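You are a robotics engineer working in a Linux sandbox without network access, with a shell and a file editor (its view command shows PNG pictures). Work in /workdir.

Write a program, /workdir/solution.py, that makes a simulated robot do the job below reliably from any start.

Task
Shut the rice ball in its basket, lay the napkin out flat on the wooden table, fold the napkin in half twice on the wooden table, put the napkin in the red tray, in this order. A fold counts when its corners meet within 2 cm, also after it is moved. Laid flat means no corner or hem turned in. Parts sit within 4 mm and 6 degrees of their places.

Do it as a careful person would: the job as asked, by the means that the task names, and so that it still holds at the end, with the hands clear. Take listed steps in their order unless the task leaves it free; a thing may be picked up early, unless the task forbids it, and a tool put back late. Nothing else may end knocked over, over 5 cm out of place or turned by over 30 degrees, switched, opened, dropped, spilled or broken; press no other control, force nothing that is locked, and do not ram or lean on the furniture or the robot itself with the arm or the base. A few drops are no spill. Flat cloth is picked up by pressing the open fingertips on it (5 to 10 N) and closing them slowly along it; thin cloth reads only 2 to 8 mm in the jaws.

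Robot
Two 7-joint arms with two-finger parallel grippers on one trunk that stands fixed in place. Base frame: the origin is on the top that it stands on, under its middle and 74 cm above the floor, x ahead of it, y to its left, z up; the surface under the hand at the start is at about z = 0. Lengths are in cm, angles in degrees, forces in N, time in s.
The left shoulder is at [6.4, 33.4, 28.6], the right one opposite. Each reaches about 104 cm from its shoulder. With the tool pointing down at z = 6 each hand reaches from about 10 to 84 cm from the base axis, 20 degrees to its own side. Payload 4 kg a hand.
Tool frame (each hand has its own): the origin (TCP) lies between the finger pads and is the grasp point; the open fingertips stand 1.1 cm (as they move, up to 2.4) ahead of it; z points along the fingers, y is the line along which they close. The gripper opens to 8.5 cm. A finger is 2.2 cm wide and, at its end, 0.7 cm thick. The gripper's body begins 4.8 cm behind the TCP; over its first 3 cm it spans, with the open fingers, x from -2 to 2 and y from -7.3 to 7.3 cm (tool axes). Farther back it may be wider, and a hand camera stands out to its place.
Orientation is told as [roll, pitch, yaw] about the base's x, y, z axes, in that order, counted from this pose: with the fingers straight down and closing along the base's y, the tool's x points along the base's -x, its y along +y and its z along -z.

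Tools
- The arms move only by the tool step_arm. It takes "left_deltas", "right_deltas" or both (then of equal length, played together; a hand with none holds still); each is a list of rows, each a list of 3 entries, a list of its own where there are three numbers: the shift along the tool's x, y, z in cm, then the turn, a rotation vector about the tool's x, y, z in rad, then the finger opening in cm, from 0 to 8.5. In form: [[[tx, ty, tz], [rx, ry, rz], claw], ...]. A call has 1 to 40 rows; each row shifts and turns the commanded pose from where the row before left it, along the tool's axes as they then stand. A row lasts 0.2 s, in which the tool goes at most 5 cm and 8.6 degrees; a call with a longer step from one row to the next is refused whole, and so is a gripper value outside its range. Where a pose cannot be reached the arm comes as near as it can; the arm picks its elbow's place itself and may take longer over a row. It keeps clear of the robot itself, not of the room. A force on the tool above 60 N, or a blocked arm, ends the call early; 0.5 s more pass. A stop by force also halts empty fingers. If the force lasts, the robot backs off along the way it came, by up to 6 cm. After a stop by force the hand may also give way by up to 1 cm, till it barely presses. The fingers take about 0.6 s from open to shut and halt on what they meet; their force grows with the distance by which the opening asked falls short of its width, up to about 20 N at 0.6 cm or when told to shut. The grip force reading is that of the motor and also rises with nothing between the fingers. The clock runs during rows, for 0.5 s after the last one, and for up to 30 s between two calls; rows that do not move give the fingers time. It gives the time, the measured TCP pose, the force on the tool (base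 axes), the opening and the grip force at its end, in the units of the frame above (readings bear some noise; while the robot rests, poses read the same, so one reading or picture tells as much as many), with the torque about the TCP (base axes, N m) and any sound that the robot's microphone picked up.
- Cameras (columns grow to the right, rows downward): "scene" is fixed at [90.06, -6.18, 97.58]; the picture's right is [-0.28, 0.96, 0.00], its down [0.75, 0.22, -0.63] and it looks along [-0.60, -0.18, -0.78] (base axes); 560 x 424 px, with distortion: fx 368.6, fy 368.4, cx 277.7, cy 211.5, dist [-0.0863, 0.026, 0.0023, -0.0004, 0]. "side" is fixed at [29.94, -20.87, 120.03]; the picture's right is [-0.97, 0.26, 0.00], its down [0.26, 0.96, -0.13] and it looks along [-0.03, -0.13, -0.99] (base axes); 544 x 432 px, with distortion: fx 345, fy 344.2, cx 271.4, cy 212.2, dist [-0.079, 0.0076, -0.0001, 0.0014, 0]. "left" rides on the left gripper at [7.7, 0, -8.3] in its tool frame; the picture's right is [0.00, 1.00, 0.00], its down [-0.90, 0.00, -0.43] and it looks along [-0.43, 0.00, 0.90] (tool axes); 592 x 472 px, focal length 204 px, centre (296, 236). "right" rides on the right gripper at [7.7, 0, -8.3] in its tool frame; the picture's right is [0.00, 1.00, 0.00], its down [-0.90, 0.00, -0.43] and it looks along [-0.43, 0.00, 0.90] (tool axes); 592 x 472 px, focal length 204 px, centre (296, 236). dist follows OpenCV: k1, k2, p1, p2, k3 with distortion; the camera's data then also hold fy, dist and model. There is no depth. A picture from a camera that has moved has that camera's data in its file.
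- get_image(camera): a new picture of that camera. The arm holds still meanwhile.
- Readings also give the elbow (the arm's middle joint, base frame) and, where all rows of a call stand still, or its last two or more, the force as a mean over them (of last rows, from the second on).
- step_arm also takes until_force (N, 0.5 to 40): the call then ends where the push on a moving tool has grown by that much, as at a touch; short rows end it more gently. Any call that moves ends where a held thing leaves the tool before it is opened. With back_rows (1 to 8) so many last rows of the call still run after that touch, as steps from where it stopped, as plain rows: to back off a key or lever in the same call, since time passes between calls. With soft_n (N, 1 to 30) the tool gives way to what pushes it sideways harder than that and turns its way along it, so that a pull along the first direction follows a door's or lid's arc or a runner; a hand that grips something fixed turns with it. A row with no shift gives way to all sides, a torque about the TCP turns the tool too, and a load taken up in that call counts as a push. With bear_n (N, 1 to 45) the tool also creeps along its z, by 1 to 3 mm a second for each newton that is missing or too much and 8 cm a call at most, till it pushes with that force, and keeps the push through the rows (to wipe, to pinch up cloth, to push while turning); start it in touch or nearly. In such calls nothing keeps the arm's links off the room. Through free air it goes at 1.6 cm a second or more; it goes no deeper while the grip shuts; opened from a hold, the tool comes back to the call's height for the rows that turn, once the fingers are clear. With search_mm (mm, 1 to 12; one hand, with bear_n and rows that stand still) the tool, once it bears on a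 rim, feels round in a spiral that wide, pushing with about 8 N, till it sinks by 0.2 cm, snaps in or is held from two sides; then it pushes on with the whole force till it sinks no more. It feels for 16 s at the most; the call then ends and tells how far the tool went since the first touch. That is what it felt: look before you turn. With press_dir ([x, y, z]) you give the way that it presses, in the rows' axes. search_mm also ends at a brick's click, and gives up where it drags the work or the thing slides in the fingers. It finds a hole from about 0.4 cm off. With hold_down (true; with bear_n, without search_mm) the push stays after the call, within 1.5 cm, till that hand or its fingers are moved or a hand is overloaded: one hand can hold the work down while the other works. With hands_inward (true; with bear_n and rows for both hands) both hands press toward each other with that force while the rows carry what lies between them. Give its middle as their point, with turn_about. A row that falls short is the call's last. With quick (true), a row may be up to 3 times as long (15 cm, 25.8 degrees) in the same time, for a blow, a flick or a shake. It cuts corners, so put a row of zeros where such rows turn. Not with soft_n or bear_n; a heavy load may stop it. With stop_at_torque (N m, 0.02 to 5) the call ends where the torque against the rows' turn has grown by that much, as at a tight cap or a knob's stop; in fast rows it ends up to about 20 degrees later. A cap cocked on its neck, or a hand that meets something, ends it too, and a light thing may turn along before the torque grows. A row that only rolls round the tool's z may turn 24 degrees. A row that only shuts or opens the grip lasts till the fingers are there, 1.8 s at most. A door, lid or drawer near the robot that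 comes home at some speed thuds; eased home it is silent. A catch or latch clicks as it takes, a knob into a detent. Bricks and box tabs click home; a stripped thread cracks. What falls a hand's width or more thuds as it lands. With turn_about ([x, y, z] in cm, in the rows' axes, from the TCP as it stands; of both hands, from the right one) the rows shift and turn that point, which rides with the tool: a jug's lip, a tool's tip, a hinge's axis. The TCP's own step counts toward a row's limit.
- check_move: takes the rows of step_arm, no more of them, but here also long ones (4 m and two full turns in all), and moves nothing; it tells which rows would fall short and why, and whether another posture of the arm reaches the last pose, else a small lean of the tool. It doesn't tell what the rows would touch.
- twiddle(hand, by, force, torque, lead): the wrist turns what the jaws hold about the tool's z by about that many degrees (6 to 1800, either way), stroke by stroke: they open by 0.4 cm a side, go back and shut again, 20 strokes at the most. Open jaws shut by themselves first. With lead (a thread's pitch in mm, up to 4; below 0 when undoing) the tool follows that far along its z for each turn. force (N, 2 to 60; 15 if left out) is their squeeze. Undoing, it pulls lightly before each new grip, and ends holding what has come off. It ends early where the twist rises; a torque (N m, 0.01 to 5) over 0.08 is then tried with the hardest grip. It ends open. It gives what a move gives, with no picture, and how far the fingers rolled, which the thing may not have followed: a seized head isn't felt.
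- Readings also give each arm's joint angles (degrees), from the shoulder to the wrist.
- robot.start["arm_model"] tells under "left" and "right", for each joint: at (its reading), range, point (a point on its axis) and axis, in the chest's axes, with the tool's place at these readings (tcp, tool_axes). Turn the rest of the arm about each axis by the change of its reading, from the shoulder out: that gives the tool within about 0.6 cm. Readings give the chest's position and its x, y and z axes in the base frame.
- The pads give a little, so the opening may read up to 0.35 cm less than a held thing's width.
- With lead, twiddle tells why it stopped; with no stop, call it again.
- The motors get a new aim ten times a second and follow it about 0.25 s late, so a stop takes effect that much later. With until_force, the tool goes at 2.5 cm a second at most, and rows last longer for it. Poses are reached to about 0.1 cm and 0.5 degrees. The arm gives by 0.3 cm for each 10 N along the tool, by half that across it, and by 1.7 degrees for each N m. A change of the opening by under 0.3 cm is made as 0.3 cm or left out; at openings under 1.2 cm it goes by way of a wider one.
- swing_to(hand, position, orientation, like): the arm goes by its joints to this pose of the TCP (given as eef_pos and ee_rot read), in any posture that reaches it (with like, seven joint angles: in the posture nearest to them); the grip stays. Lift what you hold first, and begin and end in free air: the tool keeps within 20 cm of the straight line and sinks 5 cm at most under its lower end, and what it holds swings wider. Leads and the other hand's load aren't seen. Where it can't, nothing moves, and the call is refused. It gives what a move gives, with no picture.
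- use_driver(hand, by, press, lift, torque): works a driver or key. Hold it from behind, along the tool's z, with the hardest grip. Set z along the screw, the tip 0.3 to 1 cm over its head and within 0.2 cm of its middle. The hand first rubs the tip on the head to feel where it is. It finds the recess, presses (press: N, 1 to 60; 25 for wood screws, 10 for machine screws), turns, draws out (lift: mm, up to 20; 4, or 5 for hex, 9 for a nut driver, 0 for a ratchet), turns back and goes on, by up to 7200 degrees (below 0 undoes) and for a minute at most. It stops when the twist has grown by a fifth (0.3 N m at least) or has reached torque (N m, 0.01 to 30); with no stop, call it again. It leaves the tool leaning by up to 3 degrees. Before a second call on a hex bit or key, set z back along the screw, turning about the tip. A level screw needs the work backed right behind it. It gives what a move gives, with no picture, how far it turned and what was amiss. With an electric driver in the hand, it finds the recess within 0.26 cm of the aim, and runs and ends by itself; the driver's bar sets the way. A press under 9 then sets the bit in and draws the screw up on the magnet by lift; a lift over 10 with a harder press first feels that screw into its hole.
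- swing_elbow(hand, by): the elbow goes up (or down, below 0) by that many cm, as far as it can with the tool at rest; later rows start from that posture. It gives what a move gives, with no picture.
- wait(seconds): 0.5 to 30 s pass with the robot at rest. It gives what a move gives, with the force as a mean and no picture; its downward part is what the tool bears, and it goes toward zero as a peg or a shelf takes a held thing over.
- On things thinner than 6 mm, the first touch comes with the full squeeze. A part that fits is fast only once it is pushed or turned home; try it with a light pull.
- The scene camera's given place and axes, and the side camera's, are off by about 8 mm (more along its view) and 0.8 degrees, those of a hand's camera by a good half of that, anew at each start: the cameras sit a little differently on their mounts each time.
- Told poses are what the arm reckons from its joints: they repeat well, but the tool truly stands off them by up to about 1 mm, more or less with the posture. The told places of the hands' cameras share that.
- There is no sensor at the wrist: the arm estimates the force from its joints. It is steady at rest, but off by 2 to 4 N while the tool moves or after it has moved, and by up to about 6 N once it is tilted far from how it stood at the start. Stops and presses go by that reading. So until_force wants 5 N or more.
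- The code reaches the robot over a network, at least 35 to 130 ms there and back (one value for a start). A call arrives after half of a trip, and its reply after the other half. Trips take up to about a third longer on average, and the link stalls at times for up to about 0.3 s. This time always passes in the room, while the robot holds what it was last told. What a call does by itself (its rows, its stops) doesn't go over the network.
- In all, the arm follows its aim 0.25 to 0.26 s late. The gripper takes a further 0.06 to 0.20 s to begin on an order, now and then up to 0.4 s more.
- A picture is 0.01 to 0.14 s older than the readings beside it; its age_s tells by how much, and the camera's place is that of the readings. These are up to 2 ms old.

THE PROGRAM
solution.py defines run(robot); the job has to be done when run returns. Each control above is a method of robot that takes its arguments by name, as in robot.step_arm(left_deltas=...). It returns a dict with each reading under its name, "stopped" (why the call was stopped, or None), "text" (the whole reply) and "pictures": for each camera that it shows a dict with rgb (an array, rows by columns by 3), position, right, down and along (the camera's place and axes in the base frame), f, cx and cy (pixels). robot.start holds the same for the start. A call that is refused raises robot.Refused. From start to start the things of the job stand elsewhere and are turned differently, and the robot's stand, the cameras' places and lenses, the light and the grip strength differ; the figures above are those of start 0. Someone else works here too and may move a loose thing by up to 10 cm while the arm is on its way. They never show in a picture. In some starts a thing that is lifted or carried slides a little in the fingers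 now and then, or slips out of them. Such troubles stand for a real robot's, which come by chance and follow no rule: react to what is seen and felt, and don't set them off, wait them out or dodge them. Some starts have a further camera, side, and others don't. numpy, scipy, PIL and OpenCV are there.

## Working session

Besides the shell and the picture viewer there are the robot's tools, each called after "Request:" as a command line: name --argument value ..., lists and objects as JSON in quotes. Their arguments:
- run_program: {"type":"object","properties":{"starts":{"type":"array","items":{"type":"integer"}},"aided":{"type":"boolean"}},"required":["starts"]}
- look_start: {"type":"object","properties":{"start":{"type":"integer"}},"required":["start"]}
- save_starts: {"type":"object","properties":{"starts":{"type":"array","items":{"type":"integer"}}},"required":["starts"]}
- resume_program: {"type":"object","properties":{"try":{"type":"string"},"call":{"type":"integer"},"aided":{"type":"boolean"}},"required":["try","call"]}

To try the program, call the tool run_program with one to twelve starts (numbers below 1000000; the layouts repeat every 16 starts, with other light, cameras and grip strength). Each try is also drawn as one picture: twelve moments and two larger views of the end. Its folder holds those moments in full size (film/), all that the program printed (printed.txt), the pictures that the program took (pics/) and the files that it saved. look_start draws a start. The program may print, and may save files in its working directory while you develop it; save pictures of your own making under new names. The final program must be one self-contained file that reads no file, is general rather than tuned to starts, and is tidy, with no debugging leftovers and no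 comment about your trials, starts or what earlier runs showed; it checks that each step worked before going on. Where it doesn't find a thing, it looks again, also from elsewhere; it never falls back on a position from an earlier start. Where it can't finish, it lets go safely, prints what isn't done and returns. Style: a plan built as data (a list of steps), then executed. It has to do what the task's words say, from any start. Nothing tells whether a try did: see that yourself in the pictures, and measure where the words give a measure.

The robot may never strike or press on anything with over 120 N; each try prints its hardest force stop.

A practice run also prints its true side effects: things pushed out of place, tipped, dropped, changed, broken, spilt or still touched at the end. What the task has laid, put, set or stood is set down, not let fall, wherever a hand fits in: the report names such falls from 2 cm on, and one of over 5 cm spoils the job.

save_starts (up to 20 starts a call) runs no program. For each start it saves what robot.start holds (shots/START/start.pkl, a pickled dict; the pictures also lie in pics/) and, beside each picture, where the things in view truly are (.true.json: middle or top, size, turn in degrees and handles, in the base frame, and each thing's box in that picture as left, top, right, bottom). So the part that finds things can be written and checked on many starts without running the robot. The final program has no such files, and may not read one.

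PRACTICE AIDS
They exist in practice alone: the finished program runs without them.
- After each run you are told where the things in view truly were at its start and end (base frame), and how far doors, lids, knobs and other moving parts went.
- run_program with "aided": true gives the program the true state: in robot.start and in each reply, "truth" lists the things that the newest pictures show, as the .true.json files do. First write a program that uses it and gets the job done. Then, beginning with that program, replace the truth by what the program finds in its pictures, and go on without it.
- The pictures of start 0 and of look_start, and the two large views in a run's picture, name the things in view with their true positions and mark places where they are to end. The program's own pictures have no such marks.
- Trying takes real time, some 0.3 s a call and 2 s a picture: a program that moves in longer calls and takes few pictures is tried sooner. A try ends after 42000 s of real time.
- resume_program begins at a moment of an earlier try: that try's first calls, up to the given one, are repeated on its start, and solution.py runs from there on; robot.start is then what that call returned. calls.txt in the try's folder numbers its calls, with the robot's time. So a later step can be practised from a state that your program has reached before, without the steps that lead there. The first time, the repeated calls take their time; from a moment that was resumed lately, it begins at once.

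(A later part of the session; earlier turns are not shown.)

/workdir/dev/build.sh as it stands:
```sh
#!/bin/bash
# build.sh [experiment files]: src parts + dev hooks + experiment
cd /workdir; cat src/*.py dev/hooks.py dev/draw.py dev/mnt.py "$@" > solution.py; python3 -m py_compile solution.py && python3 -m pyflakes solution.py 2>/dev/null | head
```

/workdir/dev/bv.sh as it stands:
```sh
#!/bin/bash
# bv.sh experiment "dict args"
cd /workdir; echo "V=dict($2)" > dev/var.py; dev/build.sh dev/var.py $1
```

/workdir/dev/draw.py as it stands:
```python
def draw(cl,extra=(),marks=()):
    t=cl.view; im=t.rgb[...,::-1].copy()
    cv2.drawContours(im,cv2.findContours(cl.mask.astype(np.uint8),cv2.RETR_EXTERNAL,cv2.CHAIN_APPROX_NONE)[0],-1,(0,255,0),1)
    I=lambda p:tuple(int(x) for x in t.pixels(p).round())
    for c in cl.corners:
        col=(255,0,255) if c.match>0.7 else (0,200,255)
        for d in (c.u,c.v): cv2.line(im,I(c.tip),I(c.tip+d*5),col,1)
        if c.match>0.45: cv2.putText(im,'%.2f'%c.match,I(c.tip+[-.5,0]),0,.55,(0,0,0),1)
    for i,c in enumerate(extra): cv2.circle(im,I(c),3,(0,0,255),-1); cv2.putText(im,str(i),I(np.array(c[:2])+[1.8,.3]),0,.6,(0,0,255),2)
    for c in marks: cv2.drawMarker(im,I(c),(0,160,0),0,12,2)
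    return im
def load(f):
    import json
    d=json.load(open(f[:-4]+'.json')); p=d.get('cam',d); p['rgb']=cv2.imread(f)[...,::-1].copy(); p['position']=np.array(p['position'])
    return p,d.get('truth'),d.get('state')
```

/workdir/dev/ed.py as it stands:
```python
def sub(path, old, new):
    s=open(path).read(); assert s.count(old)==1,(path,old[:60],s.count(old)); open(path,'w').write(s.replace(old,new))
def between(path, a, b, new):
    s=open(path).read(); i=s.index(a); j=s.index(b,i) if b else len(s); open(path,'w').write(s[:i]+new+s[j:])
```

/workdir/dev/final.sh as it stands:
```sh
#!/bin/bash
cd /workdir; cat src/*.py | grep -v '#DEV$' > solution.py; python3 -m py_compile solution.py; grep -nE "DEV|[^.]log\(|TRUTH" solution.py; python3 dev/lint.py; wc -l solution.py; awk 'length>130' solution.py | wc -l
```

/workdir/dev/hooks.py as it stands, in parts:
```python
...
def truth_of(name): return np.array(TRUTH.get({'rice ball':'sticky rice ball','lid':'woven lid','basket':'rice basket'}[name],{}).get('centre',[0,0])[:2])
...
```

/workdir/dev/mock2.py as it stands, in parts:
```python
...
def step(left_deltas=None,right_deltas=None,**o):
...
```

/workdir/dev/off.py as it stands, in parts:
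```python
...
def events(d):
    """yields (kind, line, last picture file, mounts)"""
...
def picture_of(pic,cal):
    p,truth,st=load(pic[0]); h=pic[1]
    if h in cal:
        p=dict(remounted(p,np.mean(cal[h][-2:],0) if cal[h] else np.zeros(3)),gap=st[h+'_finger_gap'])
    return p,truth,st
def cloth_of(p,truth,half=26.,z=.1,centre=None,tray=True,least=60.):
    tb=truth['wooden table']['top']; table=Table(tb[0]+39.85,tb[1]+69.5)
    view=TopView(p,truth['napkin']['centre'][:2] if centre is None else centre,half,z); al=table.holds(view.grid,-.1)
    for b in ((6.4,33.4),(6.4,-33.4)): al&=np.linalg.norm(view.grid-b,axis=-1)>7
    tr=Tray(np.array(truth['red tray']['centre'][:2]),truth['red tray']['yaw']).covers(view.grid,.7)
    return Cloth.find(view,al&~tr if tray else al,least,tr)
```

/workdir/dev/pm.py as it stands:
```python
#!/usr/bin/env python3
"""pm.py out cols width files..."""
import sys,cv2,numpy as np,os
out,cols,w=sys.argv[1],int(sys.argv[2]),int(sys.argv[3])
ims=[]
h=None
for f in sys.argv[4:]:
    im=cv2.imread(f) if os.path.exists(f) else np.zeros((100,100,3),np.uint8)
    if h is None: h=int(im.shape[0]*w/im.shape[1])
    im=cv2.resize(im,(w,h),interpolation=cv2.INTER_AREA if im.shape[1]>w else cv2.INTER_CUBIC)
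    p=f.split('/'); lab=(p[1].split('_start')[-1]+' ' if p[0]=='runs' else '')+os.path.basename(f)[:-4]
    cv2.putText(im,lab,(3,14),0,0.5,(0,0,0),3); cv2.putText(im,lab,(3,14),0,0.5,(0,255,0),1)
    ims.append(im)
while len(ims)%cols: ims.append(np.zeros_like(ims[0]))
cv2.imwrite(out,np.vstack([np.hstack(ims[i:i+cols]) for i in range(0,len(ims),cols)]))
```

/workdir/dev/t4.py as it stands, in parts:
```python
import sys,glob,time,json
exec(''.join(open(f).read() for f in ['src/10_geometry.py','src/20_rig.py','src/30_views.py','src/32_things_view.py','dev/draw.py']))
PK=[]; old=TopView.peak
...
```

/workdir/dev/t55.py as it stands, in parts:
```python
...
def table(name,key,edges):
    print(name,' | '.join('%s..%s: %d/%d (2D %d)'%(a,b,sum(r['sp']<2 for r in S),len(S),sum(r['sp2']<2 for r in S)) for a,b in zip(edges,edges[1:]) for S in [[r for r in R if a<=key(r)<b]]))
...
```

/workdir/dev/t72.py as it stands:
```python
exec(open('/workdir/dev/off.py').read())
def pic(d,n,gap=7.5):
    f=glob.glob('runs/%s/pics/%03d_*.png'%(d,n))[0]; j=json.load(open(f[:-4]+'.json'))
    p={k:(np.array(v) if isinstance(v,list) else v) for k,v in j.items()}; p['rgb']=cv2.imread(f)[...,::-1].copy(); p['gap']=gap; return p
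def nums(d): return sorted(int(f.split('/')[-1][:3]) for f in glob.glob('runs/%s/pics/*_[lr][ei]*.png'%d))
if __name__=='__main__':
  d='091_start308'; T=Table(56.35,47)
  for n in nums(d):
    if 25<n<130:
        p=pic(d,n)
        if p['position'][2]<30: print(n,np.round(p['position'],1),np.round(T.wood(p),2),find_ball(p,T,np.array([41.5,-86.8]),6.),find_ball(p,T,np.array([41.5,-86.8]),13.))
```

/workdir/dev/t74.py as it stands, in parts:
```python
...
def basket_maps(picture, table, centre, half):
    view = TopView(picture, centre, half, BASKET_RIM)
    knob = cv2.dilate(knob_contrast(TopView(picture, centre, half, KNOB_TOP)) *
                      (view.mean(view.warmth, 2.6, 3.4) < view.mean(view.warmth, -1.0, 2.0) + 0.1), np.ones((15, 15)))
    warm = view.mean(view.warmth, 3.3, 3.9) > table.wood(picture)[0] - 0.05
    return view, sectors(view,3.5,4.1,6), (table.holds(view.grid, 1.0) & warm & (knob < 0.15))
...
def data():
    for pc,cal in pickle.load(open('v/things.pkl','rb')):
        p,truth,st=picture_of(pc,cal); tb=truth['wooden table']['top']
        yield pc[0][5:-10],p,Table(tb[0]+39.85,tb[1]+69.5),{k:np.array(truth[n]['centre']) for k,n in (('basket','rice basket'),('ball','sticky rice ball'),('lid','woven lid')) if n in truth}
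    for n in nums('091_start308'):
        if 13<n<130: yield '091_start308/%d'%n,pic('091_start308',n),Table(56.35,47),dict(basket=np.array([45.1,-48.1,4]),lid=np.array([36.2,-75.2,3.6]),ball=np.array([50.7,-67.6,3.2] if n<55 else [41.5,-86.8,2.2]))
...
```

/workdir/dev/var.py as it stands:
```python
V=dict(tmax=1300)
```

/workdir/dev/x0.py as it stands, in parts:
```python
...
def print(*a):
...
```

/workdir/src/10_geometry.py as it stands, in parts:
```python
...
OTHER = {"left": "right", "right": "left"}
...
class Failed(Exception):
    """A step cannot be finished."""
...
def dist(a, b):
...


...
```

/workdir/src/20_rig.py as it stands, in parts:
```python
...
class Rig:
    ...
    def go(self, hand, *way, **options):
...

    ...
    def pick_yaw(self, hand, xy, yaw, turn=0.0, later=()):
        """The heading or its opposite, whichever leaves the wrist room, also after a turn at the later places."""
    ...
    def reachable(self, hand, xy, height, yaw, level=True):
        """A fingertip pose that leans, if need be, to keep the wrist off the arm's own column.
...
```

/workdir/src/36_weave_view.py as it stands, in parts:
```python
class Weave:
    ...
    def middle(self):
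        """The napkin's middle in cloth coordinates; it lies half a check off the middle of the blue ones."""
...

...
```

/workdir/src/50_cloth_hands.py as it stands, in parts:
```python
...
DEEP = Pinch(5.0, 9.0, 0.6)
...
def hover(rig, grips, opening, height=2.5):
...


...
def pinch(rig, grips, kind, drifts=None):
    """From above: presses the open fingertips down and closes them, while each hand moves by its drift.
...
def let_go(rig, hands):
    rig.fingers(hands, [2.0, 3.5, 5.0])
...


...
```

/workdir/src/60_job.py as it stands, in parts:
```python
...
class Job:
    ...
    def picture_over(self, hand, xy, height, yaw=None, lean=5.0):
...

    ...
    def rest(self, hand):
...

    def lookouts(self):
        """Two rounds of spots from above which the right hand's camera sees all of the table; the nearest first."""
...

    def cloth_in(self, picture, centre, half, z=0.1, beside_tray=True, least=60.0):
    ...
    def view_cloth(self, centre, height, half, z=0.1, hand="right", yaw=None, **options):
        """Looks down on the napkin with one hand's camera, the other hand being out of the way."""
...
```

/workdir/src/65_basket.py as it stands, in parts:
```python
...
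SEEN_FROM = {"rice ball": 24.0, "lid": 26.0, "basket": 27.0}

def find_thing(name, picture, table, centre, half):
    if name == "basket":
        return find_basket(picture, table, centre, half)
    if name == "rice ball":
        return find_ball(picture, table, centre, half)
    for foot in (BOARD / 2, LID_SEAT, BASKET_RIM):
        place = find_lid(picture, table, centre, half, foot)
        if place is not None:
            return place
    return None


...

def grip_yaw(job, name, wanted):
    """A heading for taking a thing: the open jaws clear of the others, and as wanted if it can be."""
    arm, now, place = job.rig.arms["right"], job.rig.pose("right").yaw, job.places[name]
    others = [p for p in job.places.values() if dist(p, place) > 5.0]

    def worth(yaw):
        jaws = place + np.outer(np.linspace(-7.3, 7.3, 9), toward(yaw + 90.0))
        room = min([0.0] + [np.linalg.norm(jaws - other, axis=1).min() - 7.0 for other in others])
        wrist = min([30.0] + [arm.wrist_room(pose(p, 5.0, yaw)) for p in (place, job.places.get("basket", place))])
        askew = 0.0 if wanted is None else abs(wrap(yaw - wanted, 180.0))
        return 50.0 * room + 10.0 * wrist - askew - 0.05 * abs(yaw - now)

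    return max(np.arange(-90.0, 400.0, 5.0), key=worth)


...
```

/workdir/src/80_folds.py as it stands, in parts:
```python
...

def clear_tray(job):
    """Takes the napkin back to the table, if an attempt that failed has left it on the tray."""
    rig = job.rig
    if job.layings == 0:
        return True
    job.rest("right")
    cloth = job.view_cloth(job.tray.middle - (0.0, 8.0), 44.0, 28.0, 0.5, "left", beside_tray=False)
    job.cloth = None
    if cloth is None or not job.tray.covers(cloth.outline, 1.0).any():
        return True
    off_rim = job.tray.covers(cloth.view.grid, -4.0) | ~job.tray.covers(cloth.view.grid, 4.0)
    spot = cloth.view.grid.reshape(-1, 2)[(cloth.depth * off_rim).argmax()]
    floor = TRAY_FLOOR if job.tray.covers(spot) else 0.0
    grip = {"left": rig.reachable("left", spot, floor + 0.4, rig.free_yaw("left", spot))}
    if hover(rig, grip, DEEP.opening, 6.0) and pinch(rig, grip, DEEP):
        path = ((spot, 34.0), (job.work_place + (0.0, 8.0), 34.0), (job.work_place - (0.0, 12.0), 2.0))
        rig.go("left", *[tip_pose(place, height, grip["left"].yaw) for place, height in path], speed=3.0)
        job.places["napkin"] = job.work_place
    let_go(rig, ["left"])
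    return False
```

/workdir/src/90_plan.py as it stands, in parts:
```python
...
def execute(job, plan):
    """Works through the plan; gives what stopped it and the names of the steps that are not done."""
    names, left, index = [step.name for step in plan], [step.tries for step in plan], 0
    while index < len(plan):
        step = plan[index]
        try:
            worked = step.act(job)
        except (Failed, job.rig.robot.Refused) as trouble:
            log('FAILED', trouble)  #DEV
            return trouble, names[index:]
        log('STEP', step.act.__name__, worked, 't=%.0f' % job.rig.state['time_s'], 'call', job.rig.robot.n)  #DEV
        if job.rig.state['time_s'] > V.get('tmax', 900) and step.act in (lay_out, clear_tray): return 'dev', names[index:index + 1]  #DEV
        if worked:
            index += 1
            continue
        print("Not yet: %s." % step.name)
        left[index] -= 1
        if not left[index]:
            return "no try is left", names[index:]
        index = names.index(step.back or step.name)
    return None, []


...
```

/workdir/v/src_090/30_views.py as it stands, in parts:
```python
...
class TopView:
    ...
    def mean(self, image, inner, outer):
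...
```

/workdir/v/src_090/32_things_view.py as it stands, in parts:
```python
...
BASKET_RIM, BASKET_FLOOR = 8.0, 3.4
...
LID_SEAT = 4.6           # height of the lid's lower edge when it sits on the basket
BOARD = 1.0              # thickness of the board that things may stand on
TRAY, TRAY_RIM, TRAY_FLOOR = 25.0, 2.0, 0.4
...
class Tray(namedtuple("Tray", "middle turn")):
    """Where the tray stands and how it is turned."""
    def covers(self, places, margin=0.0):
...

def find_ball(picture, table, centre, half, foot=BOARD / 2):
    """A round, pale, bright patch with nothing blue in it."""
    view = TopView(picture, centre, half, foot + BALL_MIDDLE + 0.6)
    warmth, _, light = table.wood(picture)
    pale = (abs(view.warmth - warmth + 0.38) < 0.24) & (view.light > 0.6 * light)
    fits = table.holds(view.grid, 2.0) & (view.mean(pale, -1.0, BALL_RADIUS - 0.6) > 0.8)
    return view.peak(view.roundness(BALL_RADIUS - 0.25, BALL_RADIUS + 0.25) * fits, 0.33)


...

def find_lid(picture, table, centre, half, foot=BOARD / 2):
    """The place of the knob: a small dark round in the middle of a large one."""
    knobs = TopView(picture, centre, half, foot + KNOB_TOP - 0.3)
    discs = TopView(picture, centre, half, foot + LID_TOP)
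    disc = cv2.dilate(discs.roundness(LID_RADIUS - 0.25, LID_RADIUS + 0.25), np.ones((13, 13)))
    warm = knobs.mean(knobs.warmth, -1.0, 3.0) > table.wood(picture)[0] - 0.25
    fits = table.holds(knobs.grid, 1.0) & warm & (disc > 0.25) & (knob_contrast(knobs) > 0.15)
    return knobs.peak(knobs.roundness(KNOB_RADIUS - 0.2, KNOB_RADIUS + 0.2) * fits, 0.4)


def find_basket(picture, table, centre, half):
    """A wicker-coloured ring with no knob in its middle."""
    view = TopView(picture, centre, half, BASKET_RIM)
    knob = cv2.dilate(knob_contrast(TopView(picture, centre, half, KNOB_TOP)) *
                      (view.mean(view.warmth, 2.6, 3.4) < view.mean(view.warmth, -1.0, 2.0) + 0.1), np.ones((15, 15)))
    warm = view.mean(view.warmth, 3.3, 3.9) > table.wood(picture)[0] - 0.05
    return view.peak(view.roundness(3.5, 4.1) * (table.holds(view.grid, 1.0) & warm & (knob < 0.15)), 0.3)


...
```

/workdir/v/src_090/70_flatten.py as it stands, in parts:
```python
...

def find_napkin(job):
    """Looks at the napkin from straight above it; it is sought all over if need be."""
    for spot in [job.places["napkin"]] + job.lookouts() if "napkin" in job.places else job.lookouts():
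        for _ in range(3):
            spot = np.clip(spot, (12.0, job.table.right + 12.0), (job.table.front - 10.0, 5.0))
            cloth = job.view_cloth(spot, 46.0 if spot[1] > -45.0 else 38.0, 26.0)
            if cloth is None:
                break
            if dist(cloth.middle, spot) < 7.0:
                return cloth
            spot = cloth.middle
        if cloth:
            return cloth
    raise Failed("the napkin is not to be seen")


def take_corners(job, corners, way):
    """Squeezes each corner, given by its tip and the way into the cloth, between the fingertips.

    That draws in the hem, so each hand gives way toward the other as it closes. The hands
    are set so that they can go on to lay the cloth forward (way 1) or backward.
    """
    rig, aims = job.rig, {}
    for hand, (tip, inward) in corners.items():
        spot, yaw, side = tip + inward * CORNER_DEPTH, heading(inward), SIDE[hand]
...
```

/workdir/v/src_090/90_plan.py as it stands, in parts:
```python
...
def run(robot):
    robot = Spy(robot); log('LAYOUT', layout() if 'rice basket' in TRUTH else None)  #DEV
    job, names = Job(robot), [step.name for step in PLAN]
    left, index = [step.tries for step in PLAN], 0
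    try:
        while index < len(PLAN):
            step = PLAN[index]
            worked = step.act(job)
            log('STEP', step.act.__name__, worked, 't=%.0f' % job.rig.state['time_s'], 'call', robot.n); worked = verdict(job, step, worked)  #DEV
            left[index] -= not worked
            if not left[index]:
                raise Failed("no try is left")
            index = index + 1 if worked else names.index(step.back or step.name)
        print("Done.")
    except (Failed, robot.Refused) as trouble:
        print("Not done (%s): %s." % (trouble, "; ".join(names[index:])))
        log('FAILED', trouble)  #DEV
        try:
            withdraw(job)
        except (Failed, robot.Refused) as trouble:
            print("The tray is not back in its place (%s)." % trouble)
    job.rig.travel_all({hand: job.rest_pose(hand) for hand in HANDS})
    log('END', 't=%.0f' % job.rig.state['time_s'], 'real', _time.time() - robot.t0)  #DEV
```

```bash
cd /workdir && cat > dev/t76.py <<'E'
__name__='x'; exec(open('/workdir/dev/t74.py').read())
R=pickle.load(open('v/things_scores.pkl','rb'))
print('ball low',sorted((round(r[5][0],2),r[0],round(r[3],1)) for r in R if r[1]=='ball' and r[4]<3.5 and not r[2] and r[3]<10)[:9])
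print('ball low centred',sorted((round(r[5][0],2),r[0]) for r in R if r[1]=='ball' and r[4]<3.5 and not r[2] and r[3]<2)[:5])
print('308',[(r[0],np.round(r[6][0],2)) for r in R if r[1]=='basket' and r[0] in('091_start308/49','091_start308/51')])
want={r[0] for r in R if r[1]=='basket' and not r[2] and r[6][0]>.45}
for name,p,T,tr in data():
    if name in want:
        c=p['position'][:2]; view,S,ok=basket_maps(p,T,c,13.); s=S.mean(0)*ok*(np.linalg.norm(view.grid-tr['basket'][:2],axis=-1)>2.5); at=view.grid.reshape(-1,2)[s.argmax()]
        print(name,'%.2f'%s.max(),'off %.1f'%dist(at,c),'lid %.1f'%dist(at,tr['lid'][:2]),'lidz',tr['lid'][2],'basket %.1f'%dist(at,tr['basket'][:2]))
E
python3 dev/t76.py
```

```text
ball low [(0.0, '091_start308/117', 2.3), (-0.0, '091_start308/119', 0.5), (0.34, '071_start168/p049', 7.4), (0.36, '090_start276/p028', 7.8), (0.38, '071_start168/p036', 7.5), (0.4, '086_start228/p026', 8.1), (0.4, '086_start232/p019', 7.7), (0.41, '085_start216/p026', 7.6), (0.41, '086_start236/p019', 8.3)]
ball low centred [(-0.0, '091_start308/119'), (0.45, '091_start308/31'), (0.49, '076_start199/p021'), (0.51, '085_start215/p018'), (0.51, '088_start244/p024')]
308 [('091_start308/49', np.float64(0.32)), ('091_start308/51', np.float64(0.32))]
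069_start150/p024 0.57 off 8.4 lid 2.7 lidz 3.5 basket 32.1
071_start161/p023 0.46 off 9.2 lid 3.2 lidz 3.6 basket 30.7
071_start163/p021 0.49 off 9.5 lid 24.9 lidz 3.9 basket 3.9
071_start163/p044 0.52 off 4.8 lid 1.8 lidz 3.9 basket 28.3
071_start166/p022 0.57 off 9.1 lid 2.7 lidz 3.5 basket 32.1
072_start173/p023 0.49 off 9.4 lid 3.6 lidz 3.7 basket 30.9
072_start176/p048 0.46 off 5.0 lid 2.3 lidz 3.7 basket 25.9
072_start182/p021 0.56 off 8.6 lid 2.8 lidz 3.5 basket 32.0
075_start188/p023 0.56 off 9.3 lid 27.0 lidz 3.6 basket 3.9
076_start204/p023 0.46 off 9.8 lid 26.6 lidz 3.6 basket 4.3
076_start205/p023 0.49 off 9.8 lid 2.9 lidz 3.7 basket 30.8
085_start214/p022 0.49 off 8.9 lid 2.9 lidz 3.5 basket 32.4
085_start217/p020 0.45 off 9.5 lid 27.5 lidz 3.7 basket 4.4
085_start220/p019 0.51 off 9.5 lid 26.9 lidz 3.6 basket 4.0
085_start221/p026 0.50 off 9.7 lid 3.4 lidz 3.7 basket 30.5
086_start227/p017 0.46 off 8.8 lid 25.0 lidz 3.9 basket 3.9
086_start227/p049 0.58 off 5.2 lid 1.7 lidz 3.9 basket 28.3
086_start230/p022 0.56 off 8.7 lid 2.9 lidz 3.5 basket 32.1
086_start236/p019 0.52 off 9.3 lid 26.5 lidz 3.6 basket 4.4
088_start246/p022 0.57 off 9.2 lid 2.6 lidz 3.5 basket 32.3
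088_start249/p019 0.49 off 10.1 lid 27.7 lidz 3.7 basket 4.1
090_start275/p017 0.45 off 9.6 lid 24.9 lidz 3.9 basket 3.9
090_start278/p022 0.56 off 8.7 lid 2.6 lidz 3.5 basket 32.2
091_start308/67 0.46 off 9.5 lid 2.8 lidz 3.6 basket 30.4
```

View /workdir/runs/091_start302/film.png

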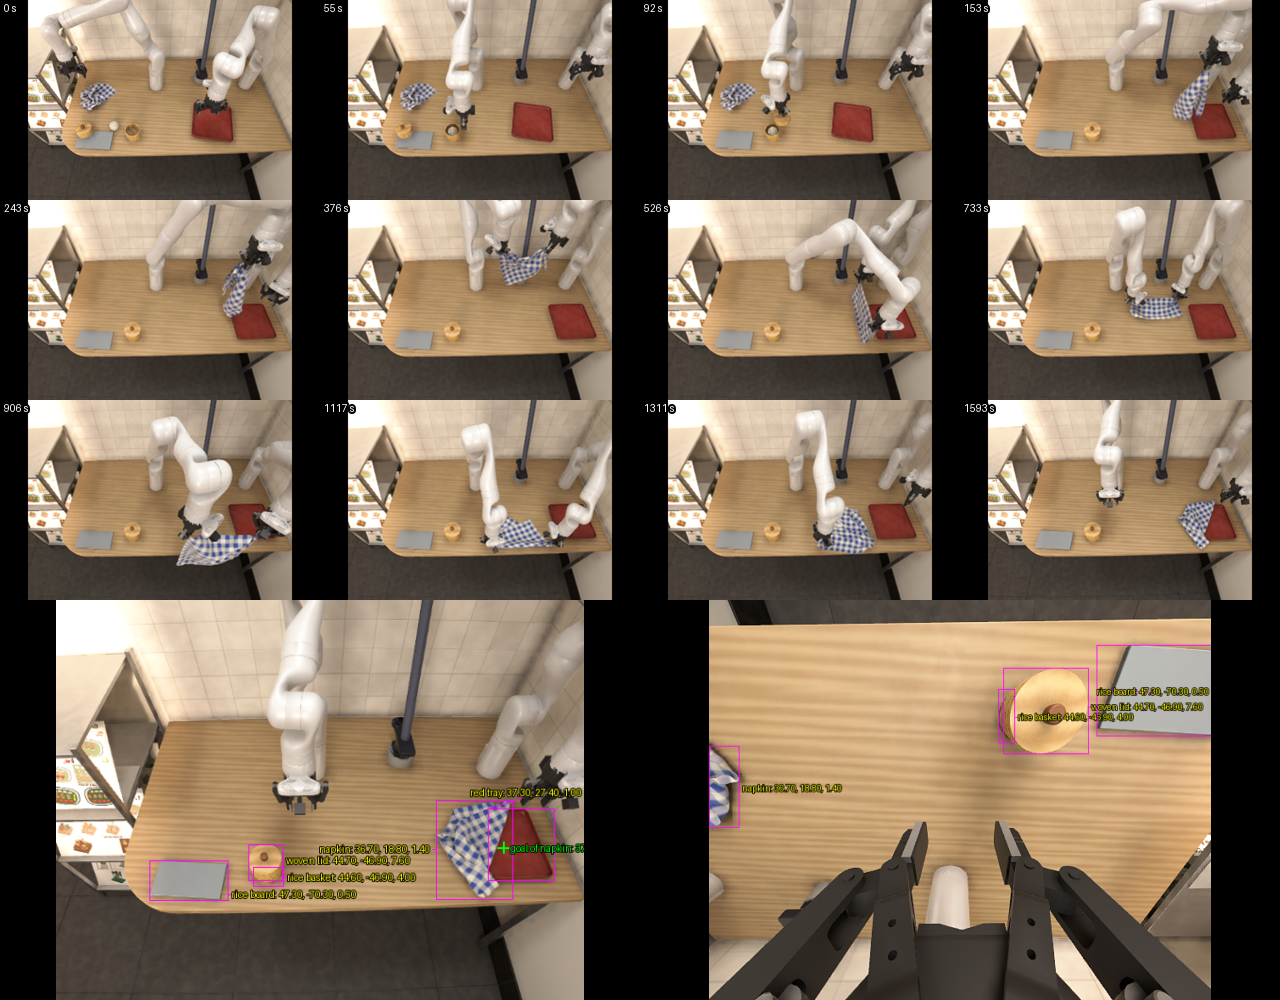

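```bash
cd /workdir && python3 - <<'E'
__name__='x'; exec(open('/workdir/dev/t72.py').read())
d='091_start302'; print(' '.join('%d(%.0f,%.0f,%.0f)'%(n,*pic(d,n)['position']) for n in sorted(int(f.split('/')[-1].split('_')[0]) for f in glob.glob('runs/%s/pics/*_[lr][ei]*.png'%d))[-32:]))
E
ls runs/091_start302/pics/*.png | sort -t/ -k4 -n | tail -22 | tr '\n' ' ' | sed 's#runs/091_start302/pics/##g'
```

```text
704(49,-14,21) 716(36,-7,46) 723(36,-7,46) 734(33,-8,46) 736(52,-26,29) 738(39,-13,18) 742(17,-24,29) 744(29,-11,18) 748(28,-7,13) 749(59,-9,13) 755(28,-8,11) 756(59,-9,11) 766(36,-11,32) 768(46,-7,22) 779(46,-7,22) 789(33,-12,30) 791(29,-13,21) 803(36,-14,38) 805(35,-9,21) 818(36,-7,46) 820(36,-10,46) 824(36,-44,46) 826(18,-74,38) 828(43,-78,38) 832(44,-28,46) 836(26,-58,38) 838(46,-62,38) 840(31,-80,38) 842(40,21,38) 844(41,17,46) 846(41,7,46) 848(47,26,46)
755_left.png 756_right.png 766_right.png 768_right.png 779_right.png 789_left.png 791_left.png 803_right.png 805_right.png 818_right.png 820_right.png 824_right.png 826_right.png 828_right.png 832_right.png 836_right.png 838_right.png 840_right.png 842_left.png 844_left.png 846_left.png 848_left.png 
```

```bash
cd /workdir && P=runs/091_start302/pics; python3 dev/pm.py v/a.png 4 380 $P/766_right.png $P/779_right.png $P/789_left.png $P/791_left.png $P/803_right.png $P/805_right.png $P/818_right.png $P/842_left.png
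```

```text
(no output)
```

View /workdir/v/a.png

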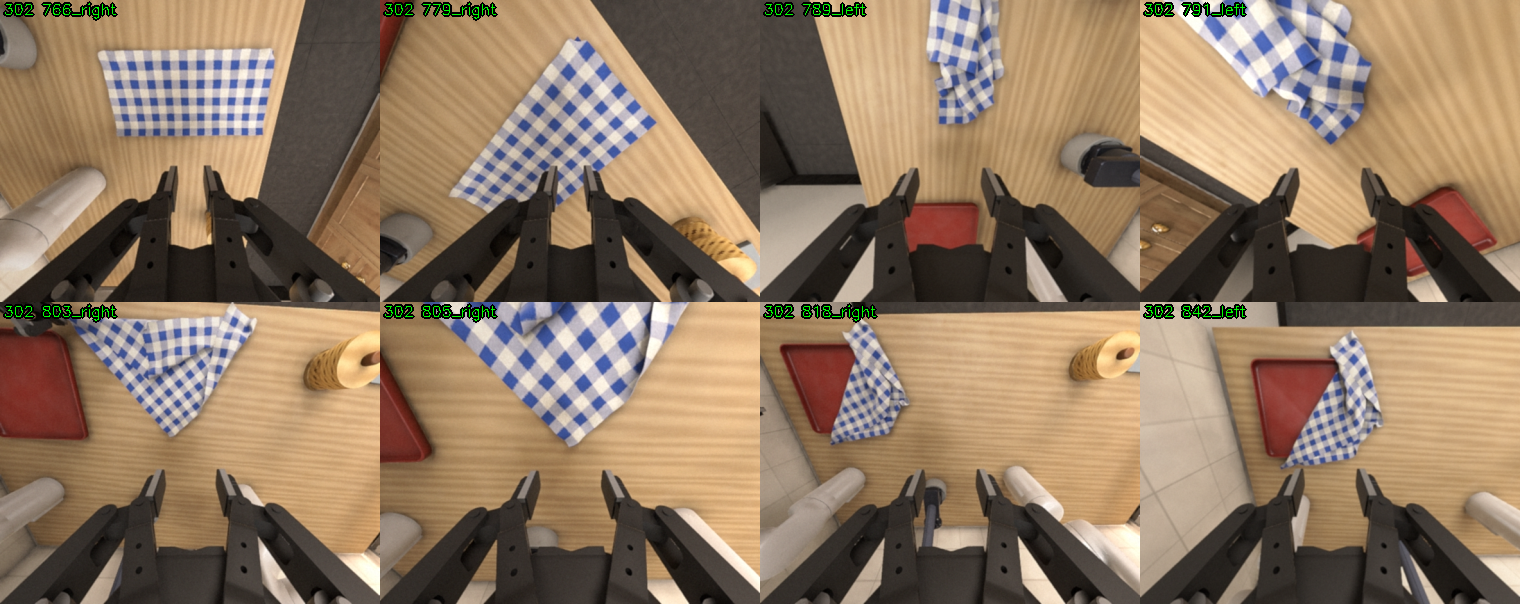

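```bash
cd /workdir && cat > dev/t77.py <<'E'
exec(open('/workdir/dev/off.py').read())
n=0
for d in sorted(glob.glob('runs/090_*')+glob.glob('runs/088_*')+glob.glob('runs/086_*')):
    on=False
    for l,pic,cal in events(d):
        if l.startswith('STEP make_room'): on=True
        if l.startswith('STEP bring_tray'): on=False
        if on and ' pic ' in l:
            p,truth,st=picture_of(pic,cal)
            tr=Tray(np.array(truth['red tray']['centre'][:2]),truth['red tray']['yaw'])
            near=tr.covers(np.array(truth['napkin']['own_corners'])[:,:2],3.5).any()
            if p['position'][2]<36 or not (near or hash(pic[0])%12==0): continue
            a,b=(cloth_of(p,truth,centre=p['position'][:2],tray=t) for t in (True,False)); n+=1
            A,B=(c.area if c else 0 for c in (a,b))
            if abs(A-B)>2.5: print(pic[0],round(A),round(B),near)
print(n)
E
time python3 dev/t77.py
```

```text
runs/086_start227/p407_left.png 91 151 False
runs/086_start227/p419_left.png 320 326 True
runs/086_start229/p473_left.png 397 400 True
runs/086_start230/p337_left.png 0 119 False
runs/086_start230/p402_left.png 480 504 True
runs/086_start233/p414_left.png 562 584 True
runs/086_start237/p428_left.png 397 459 True
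runs/088_start241/p472_left.png 308 313 True
runs/088_start242/p124_right.png 1174 1180 False
runs/088_start242/p270_right.png 1102 1106 True
runs/088_start242/p280_right.png 1140 1145 True
runs/088_start242/p453_left.png 471 485 True
runs/088_start243/p229_left.png 87 128 False
runs/088_start243/p419_left.png 0 94 False
runs/088_start243/p427_left.png 81 85 True
runs/088_start244/p419_left.png 227 231 True
runs/088_start245/p341_left.png 0 132 False
runs/090_start272/p577_left.png 92 131 False
runs/090_start272/p663_left.png 293 303 True
135
real	0m30.112s
user	0m29.656s
sys	0m1.354s
```

```bash
cd /workdir && python3 - <<'E'
import sys; sys.path.insert(0,'dev')
from ed import *
between('src/80_folds.py','def clear_tray(job):',None,'''def clear_tray(job):
    job.cloth = None
    return not fetch_from_tray(job)
''')
between('src/70_flatten.py','def find_napkin(job):','def take_corners(','''def fetch_from_tray(job):
    """If an attempt that failed has left the napkin on the tray, lays it down beside that; tells whether it lay there."""
    rig, tray = job.rig, job.tray
    if job.layings == 0:
        return False
    job.rest("right")
    picture = job.picture_over("left", np.maximum(tray.middle - (0.0, 8.0), (34.0, -8.0)), 44.0, 180.0)
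    cloth = job.cloth_in(picture, tray.middle - (0.0, 8.0), 28.0, 0.5, beside_tray=False)
    if cloth is None or not tray.covers(cloth.outline, 1.0).any():
        return False
    off_rim = tray.covers(cloth.view.grid, -4.0) | ~tray.covers(cloth.view.grid, 4.0)
    spot = cloth.view.grid.reshape(-1, 2)[(cloth.depth * off_rim).argmax()]
    hand, floor = "left" if tray.middle[1] > 12.0 else "right", TRAY_FLOOR if tray.covers(spot) else 0.0
    start, end = (np.array([job.table.front - 24.0, max(tray.middle[1] - aside, -34.0)]) for aside in (24.0, 42.0))
    grip = {hand: rig.reachable(hand, spot, floor + 0.4, rig.pick_yaw(hand, spot, 0.0, later=[end]))}
    job.rest(OTHER[hand])
    if hover(rig, grip, DEEP.opening, 6.0) and pinch(rig, grip, DEEP):
        path = ((spot, 36.0), (start, 36.0), ((start + end) / 2, 24.0), (end, 3.0))
        rig.go(hand, *[rig.reachable(hand, place, height, grip[hand].yaw, level=False) for place, height in path], speed=3.0)
        job.places["napkin"] = end
    let_go(rig, [hand])
    log('   MARK fetched', spot, own())  #DEV
    return True


def find_napkin(job):
    """Looks at the napkin from straight above it; it is sought all over if need be."""
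    for spot in [job.places["napkin"]] + job.lookouts() if "napkin" in job.places else job.lookouts():
        for _ in range(3):
            spot = np.clip(spot, (12.0, job.table.right + 12.0), (job.table.front - 10.0, 5.0))
            cloth = job.view_cloth(spot, 46.0 if spot[1] > -45.0 else 38.0, 26.0)
            if (cloth is None or job.tray.covers(cloth.middle, 8.0)) and fetch_from_tray(job):
                cloth, spot = None, job.places["napkin"]
            elif cloth is None or dist(cloth.middle, spot) < 7.0:
                break
            else:
                spot = cloth.middle
        if cloth:
            return cloth
    raise Failed("the napkin is not to be seen")


''')
f='src/32_things_view.py'
sub(f,"def find_ball(picture, table, centre, half, foot=BOARD / 2):","def find_ball(picture, table, centre, half, foot=BOARD / 2, margin=0.0):")
sub(f,"BALL_RADIUS + 0.25) * fits, 0.33)","BALL_RADIUS + 0.25) * fits, 0.3 + margin)")
sub(f,"def find_lid(picture, table, centre, half, foot=BOARD / 2):","def find_lid(picture, table, centre, half, foot, margin=0.0):")
sub(f,"KNOB_RADIUS + 0.2) * fits, 0.4)","KNOB_RADIUS + 0.2) * fits, 0.39 + margin)")
sub(f,"def find_basket(picture, table, centre, half):","def find_basket(picture, table, centre, half, margin=0.0):")
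sub(f,"& warm & (knob < 0.15)), 0.3)","& warm & (knob < 0.15)), 0.5 + margin)")
f='src/65_basket.py'
between(f,'def find_thing(','def grip_yaw(','''def find_thing(name, picture, table, centre, half, margin=0.0):
    """The place of a thing within half of the centre; with a margin, it has to look that much rounder."""
    if name == "basket":
        return find_basket(picture, table, centre, half, margin)
    if name == "rice ball":
        return find_ball(picture, table, centre, half, margin=margin)
    for foot in (BOARD / 2, LID_SEAT, BASKET_RIM):
        place = find_lid(picture, table, centre, half, foot, margin)
        if place is not None:
            return place
    return None


def locate(job, name):
    """Where a thing stands, and a picture from straight above it; it is sought all over if need be, at last less strictly."""
    for count, lookout in enumerate([None] + job.lookouts()):
        margin = 0.09 if count < 5 else 0.03
        if lookout is not None:
            picture = job.picture_over("right", lookout, 44.0)
            for thing in SEEN_FROM.keys() - job.places.keys():
                place = find_thing(thing, picture, job.table, lookout, 28.0, margin)
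                if place is not None:
                    job.places[thing] = place
        place = job.places.pop(name, None)
        for _ in range(3):
            if place is None:
                break
            picture = job.picture_over("right", place, SEEN_FROM[name], lean=0.0)
            guess, place = place, find_thing(name, picture, job.table, place, 13.0, margin)
            log('   SEEN', name, None if place is None else (place - truth_of(name)) * 10)  #DEV
            if place is not None and dist(place, guess) < 1.5:
                job.places[name] = place
                return place, picture
    raise Failed("the %s is not to be seen" % name)


''')
sub('src/90_plan.py',"        if job.rig.state['time_s'] > V.get('tmax', 900)","        worked = verdict(job, step, worked)  #DEV\n        if job.rig.state['time_s'] > V.get('tmax', 900)")
E
cat > dev/full.py <<'E'
SEEN_=[]
def verdict(job,step,worked):
    if V.get('redo') and step.act is put_in_tray and not SEEN_: SEEN_.append(1); return False
    return worked
E
dev/final.sh
```

```text
unused []
2111 solution.py
0
```

```bash
cd /workdir && dev/bv.sh dev/full.py "tmax=1250,redo=1" && python3 dev/mock2.py 5 2>&1 | tail -2
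```

```text
TURN
done
```

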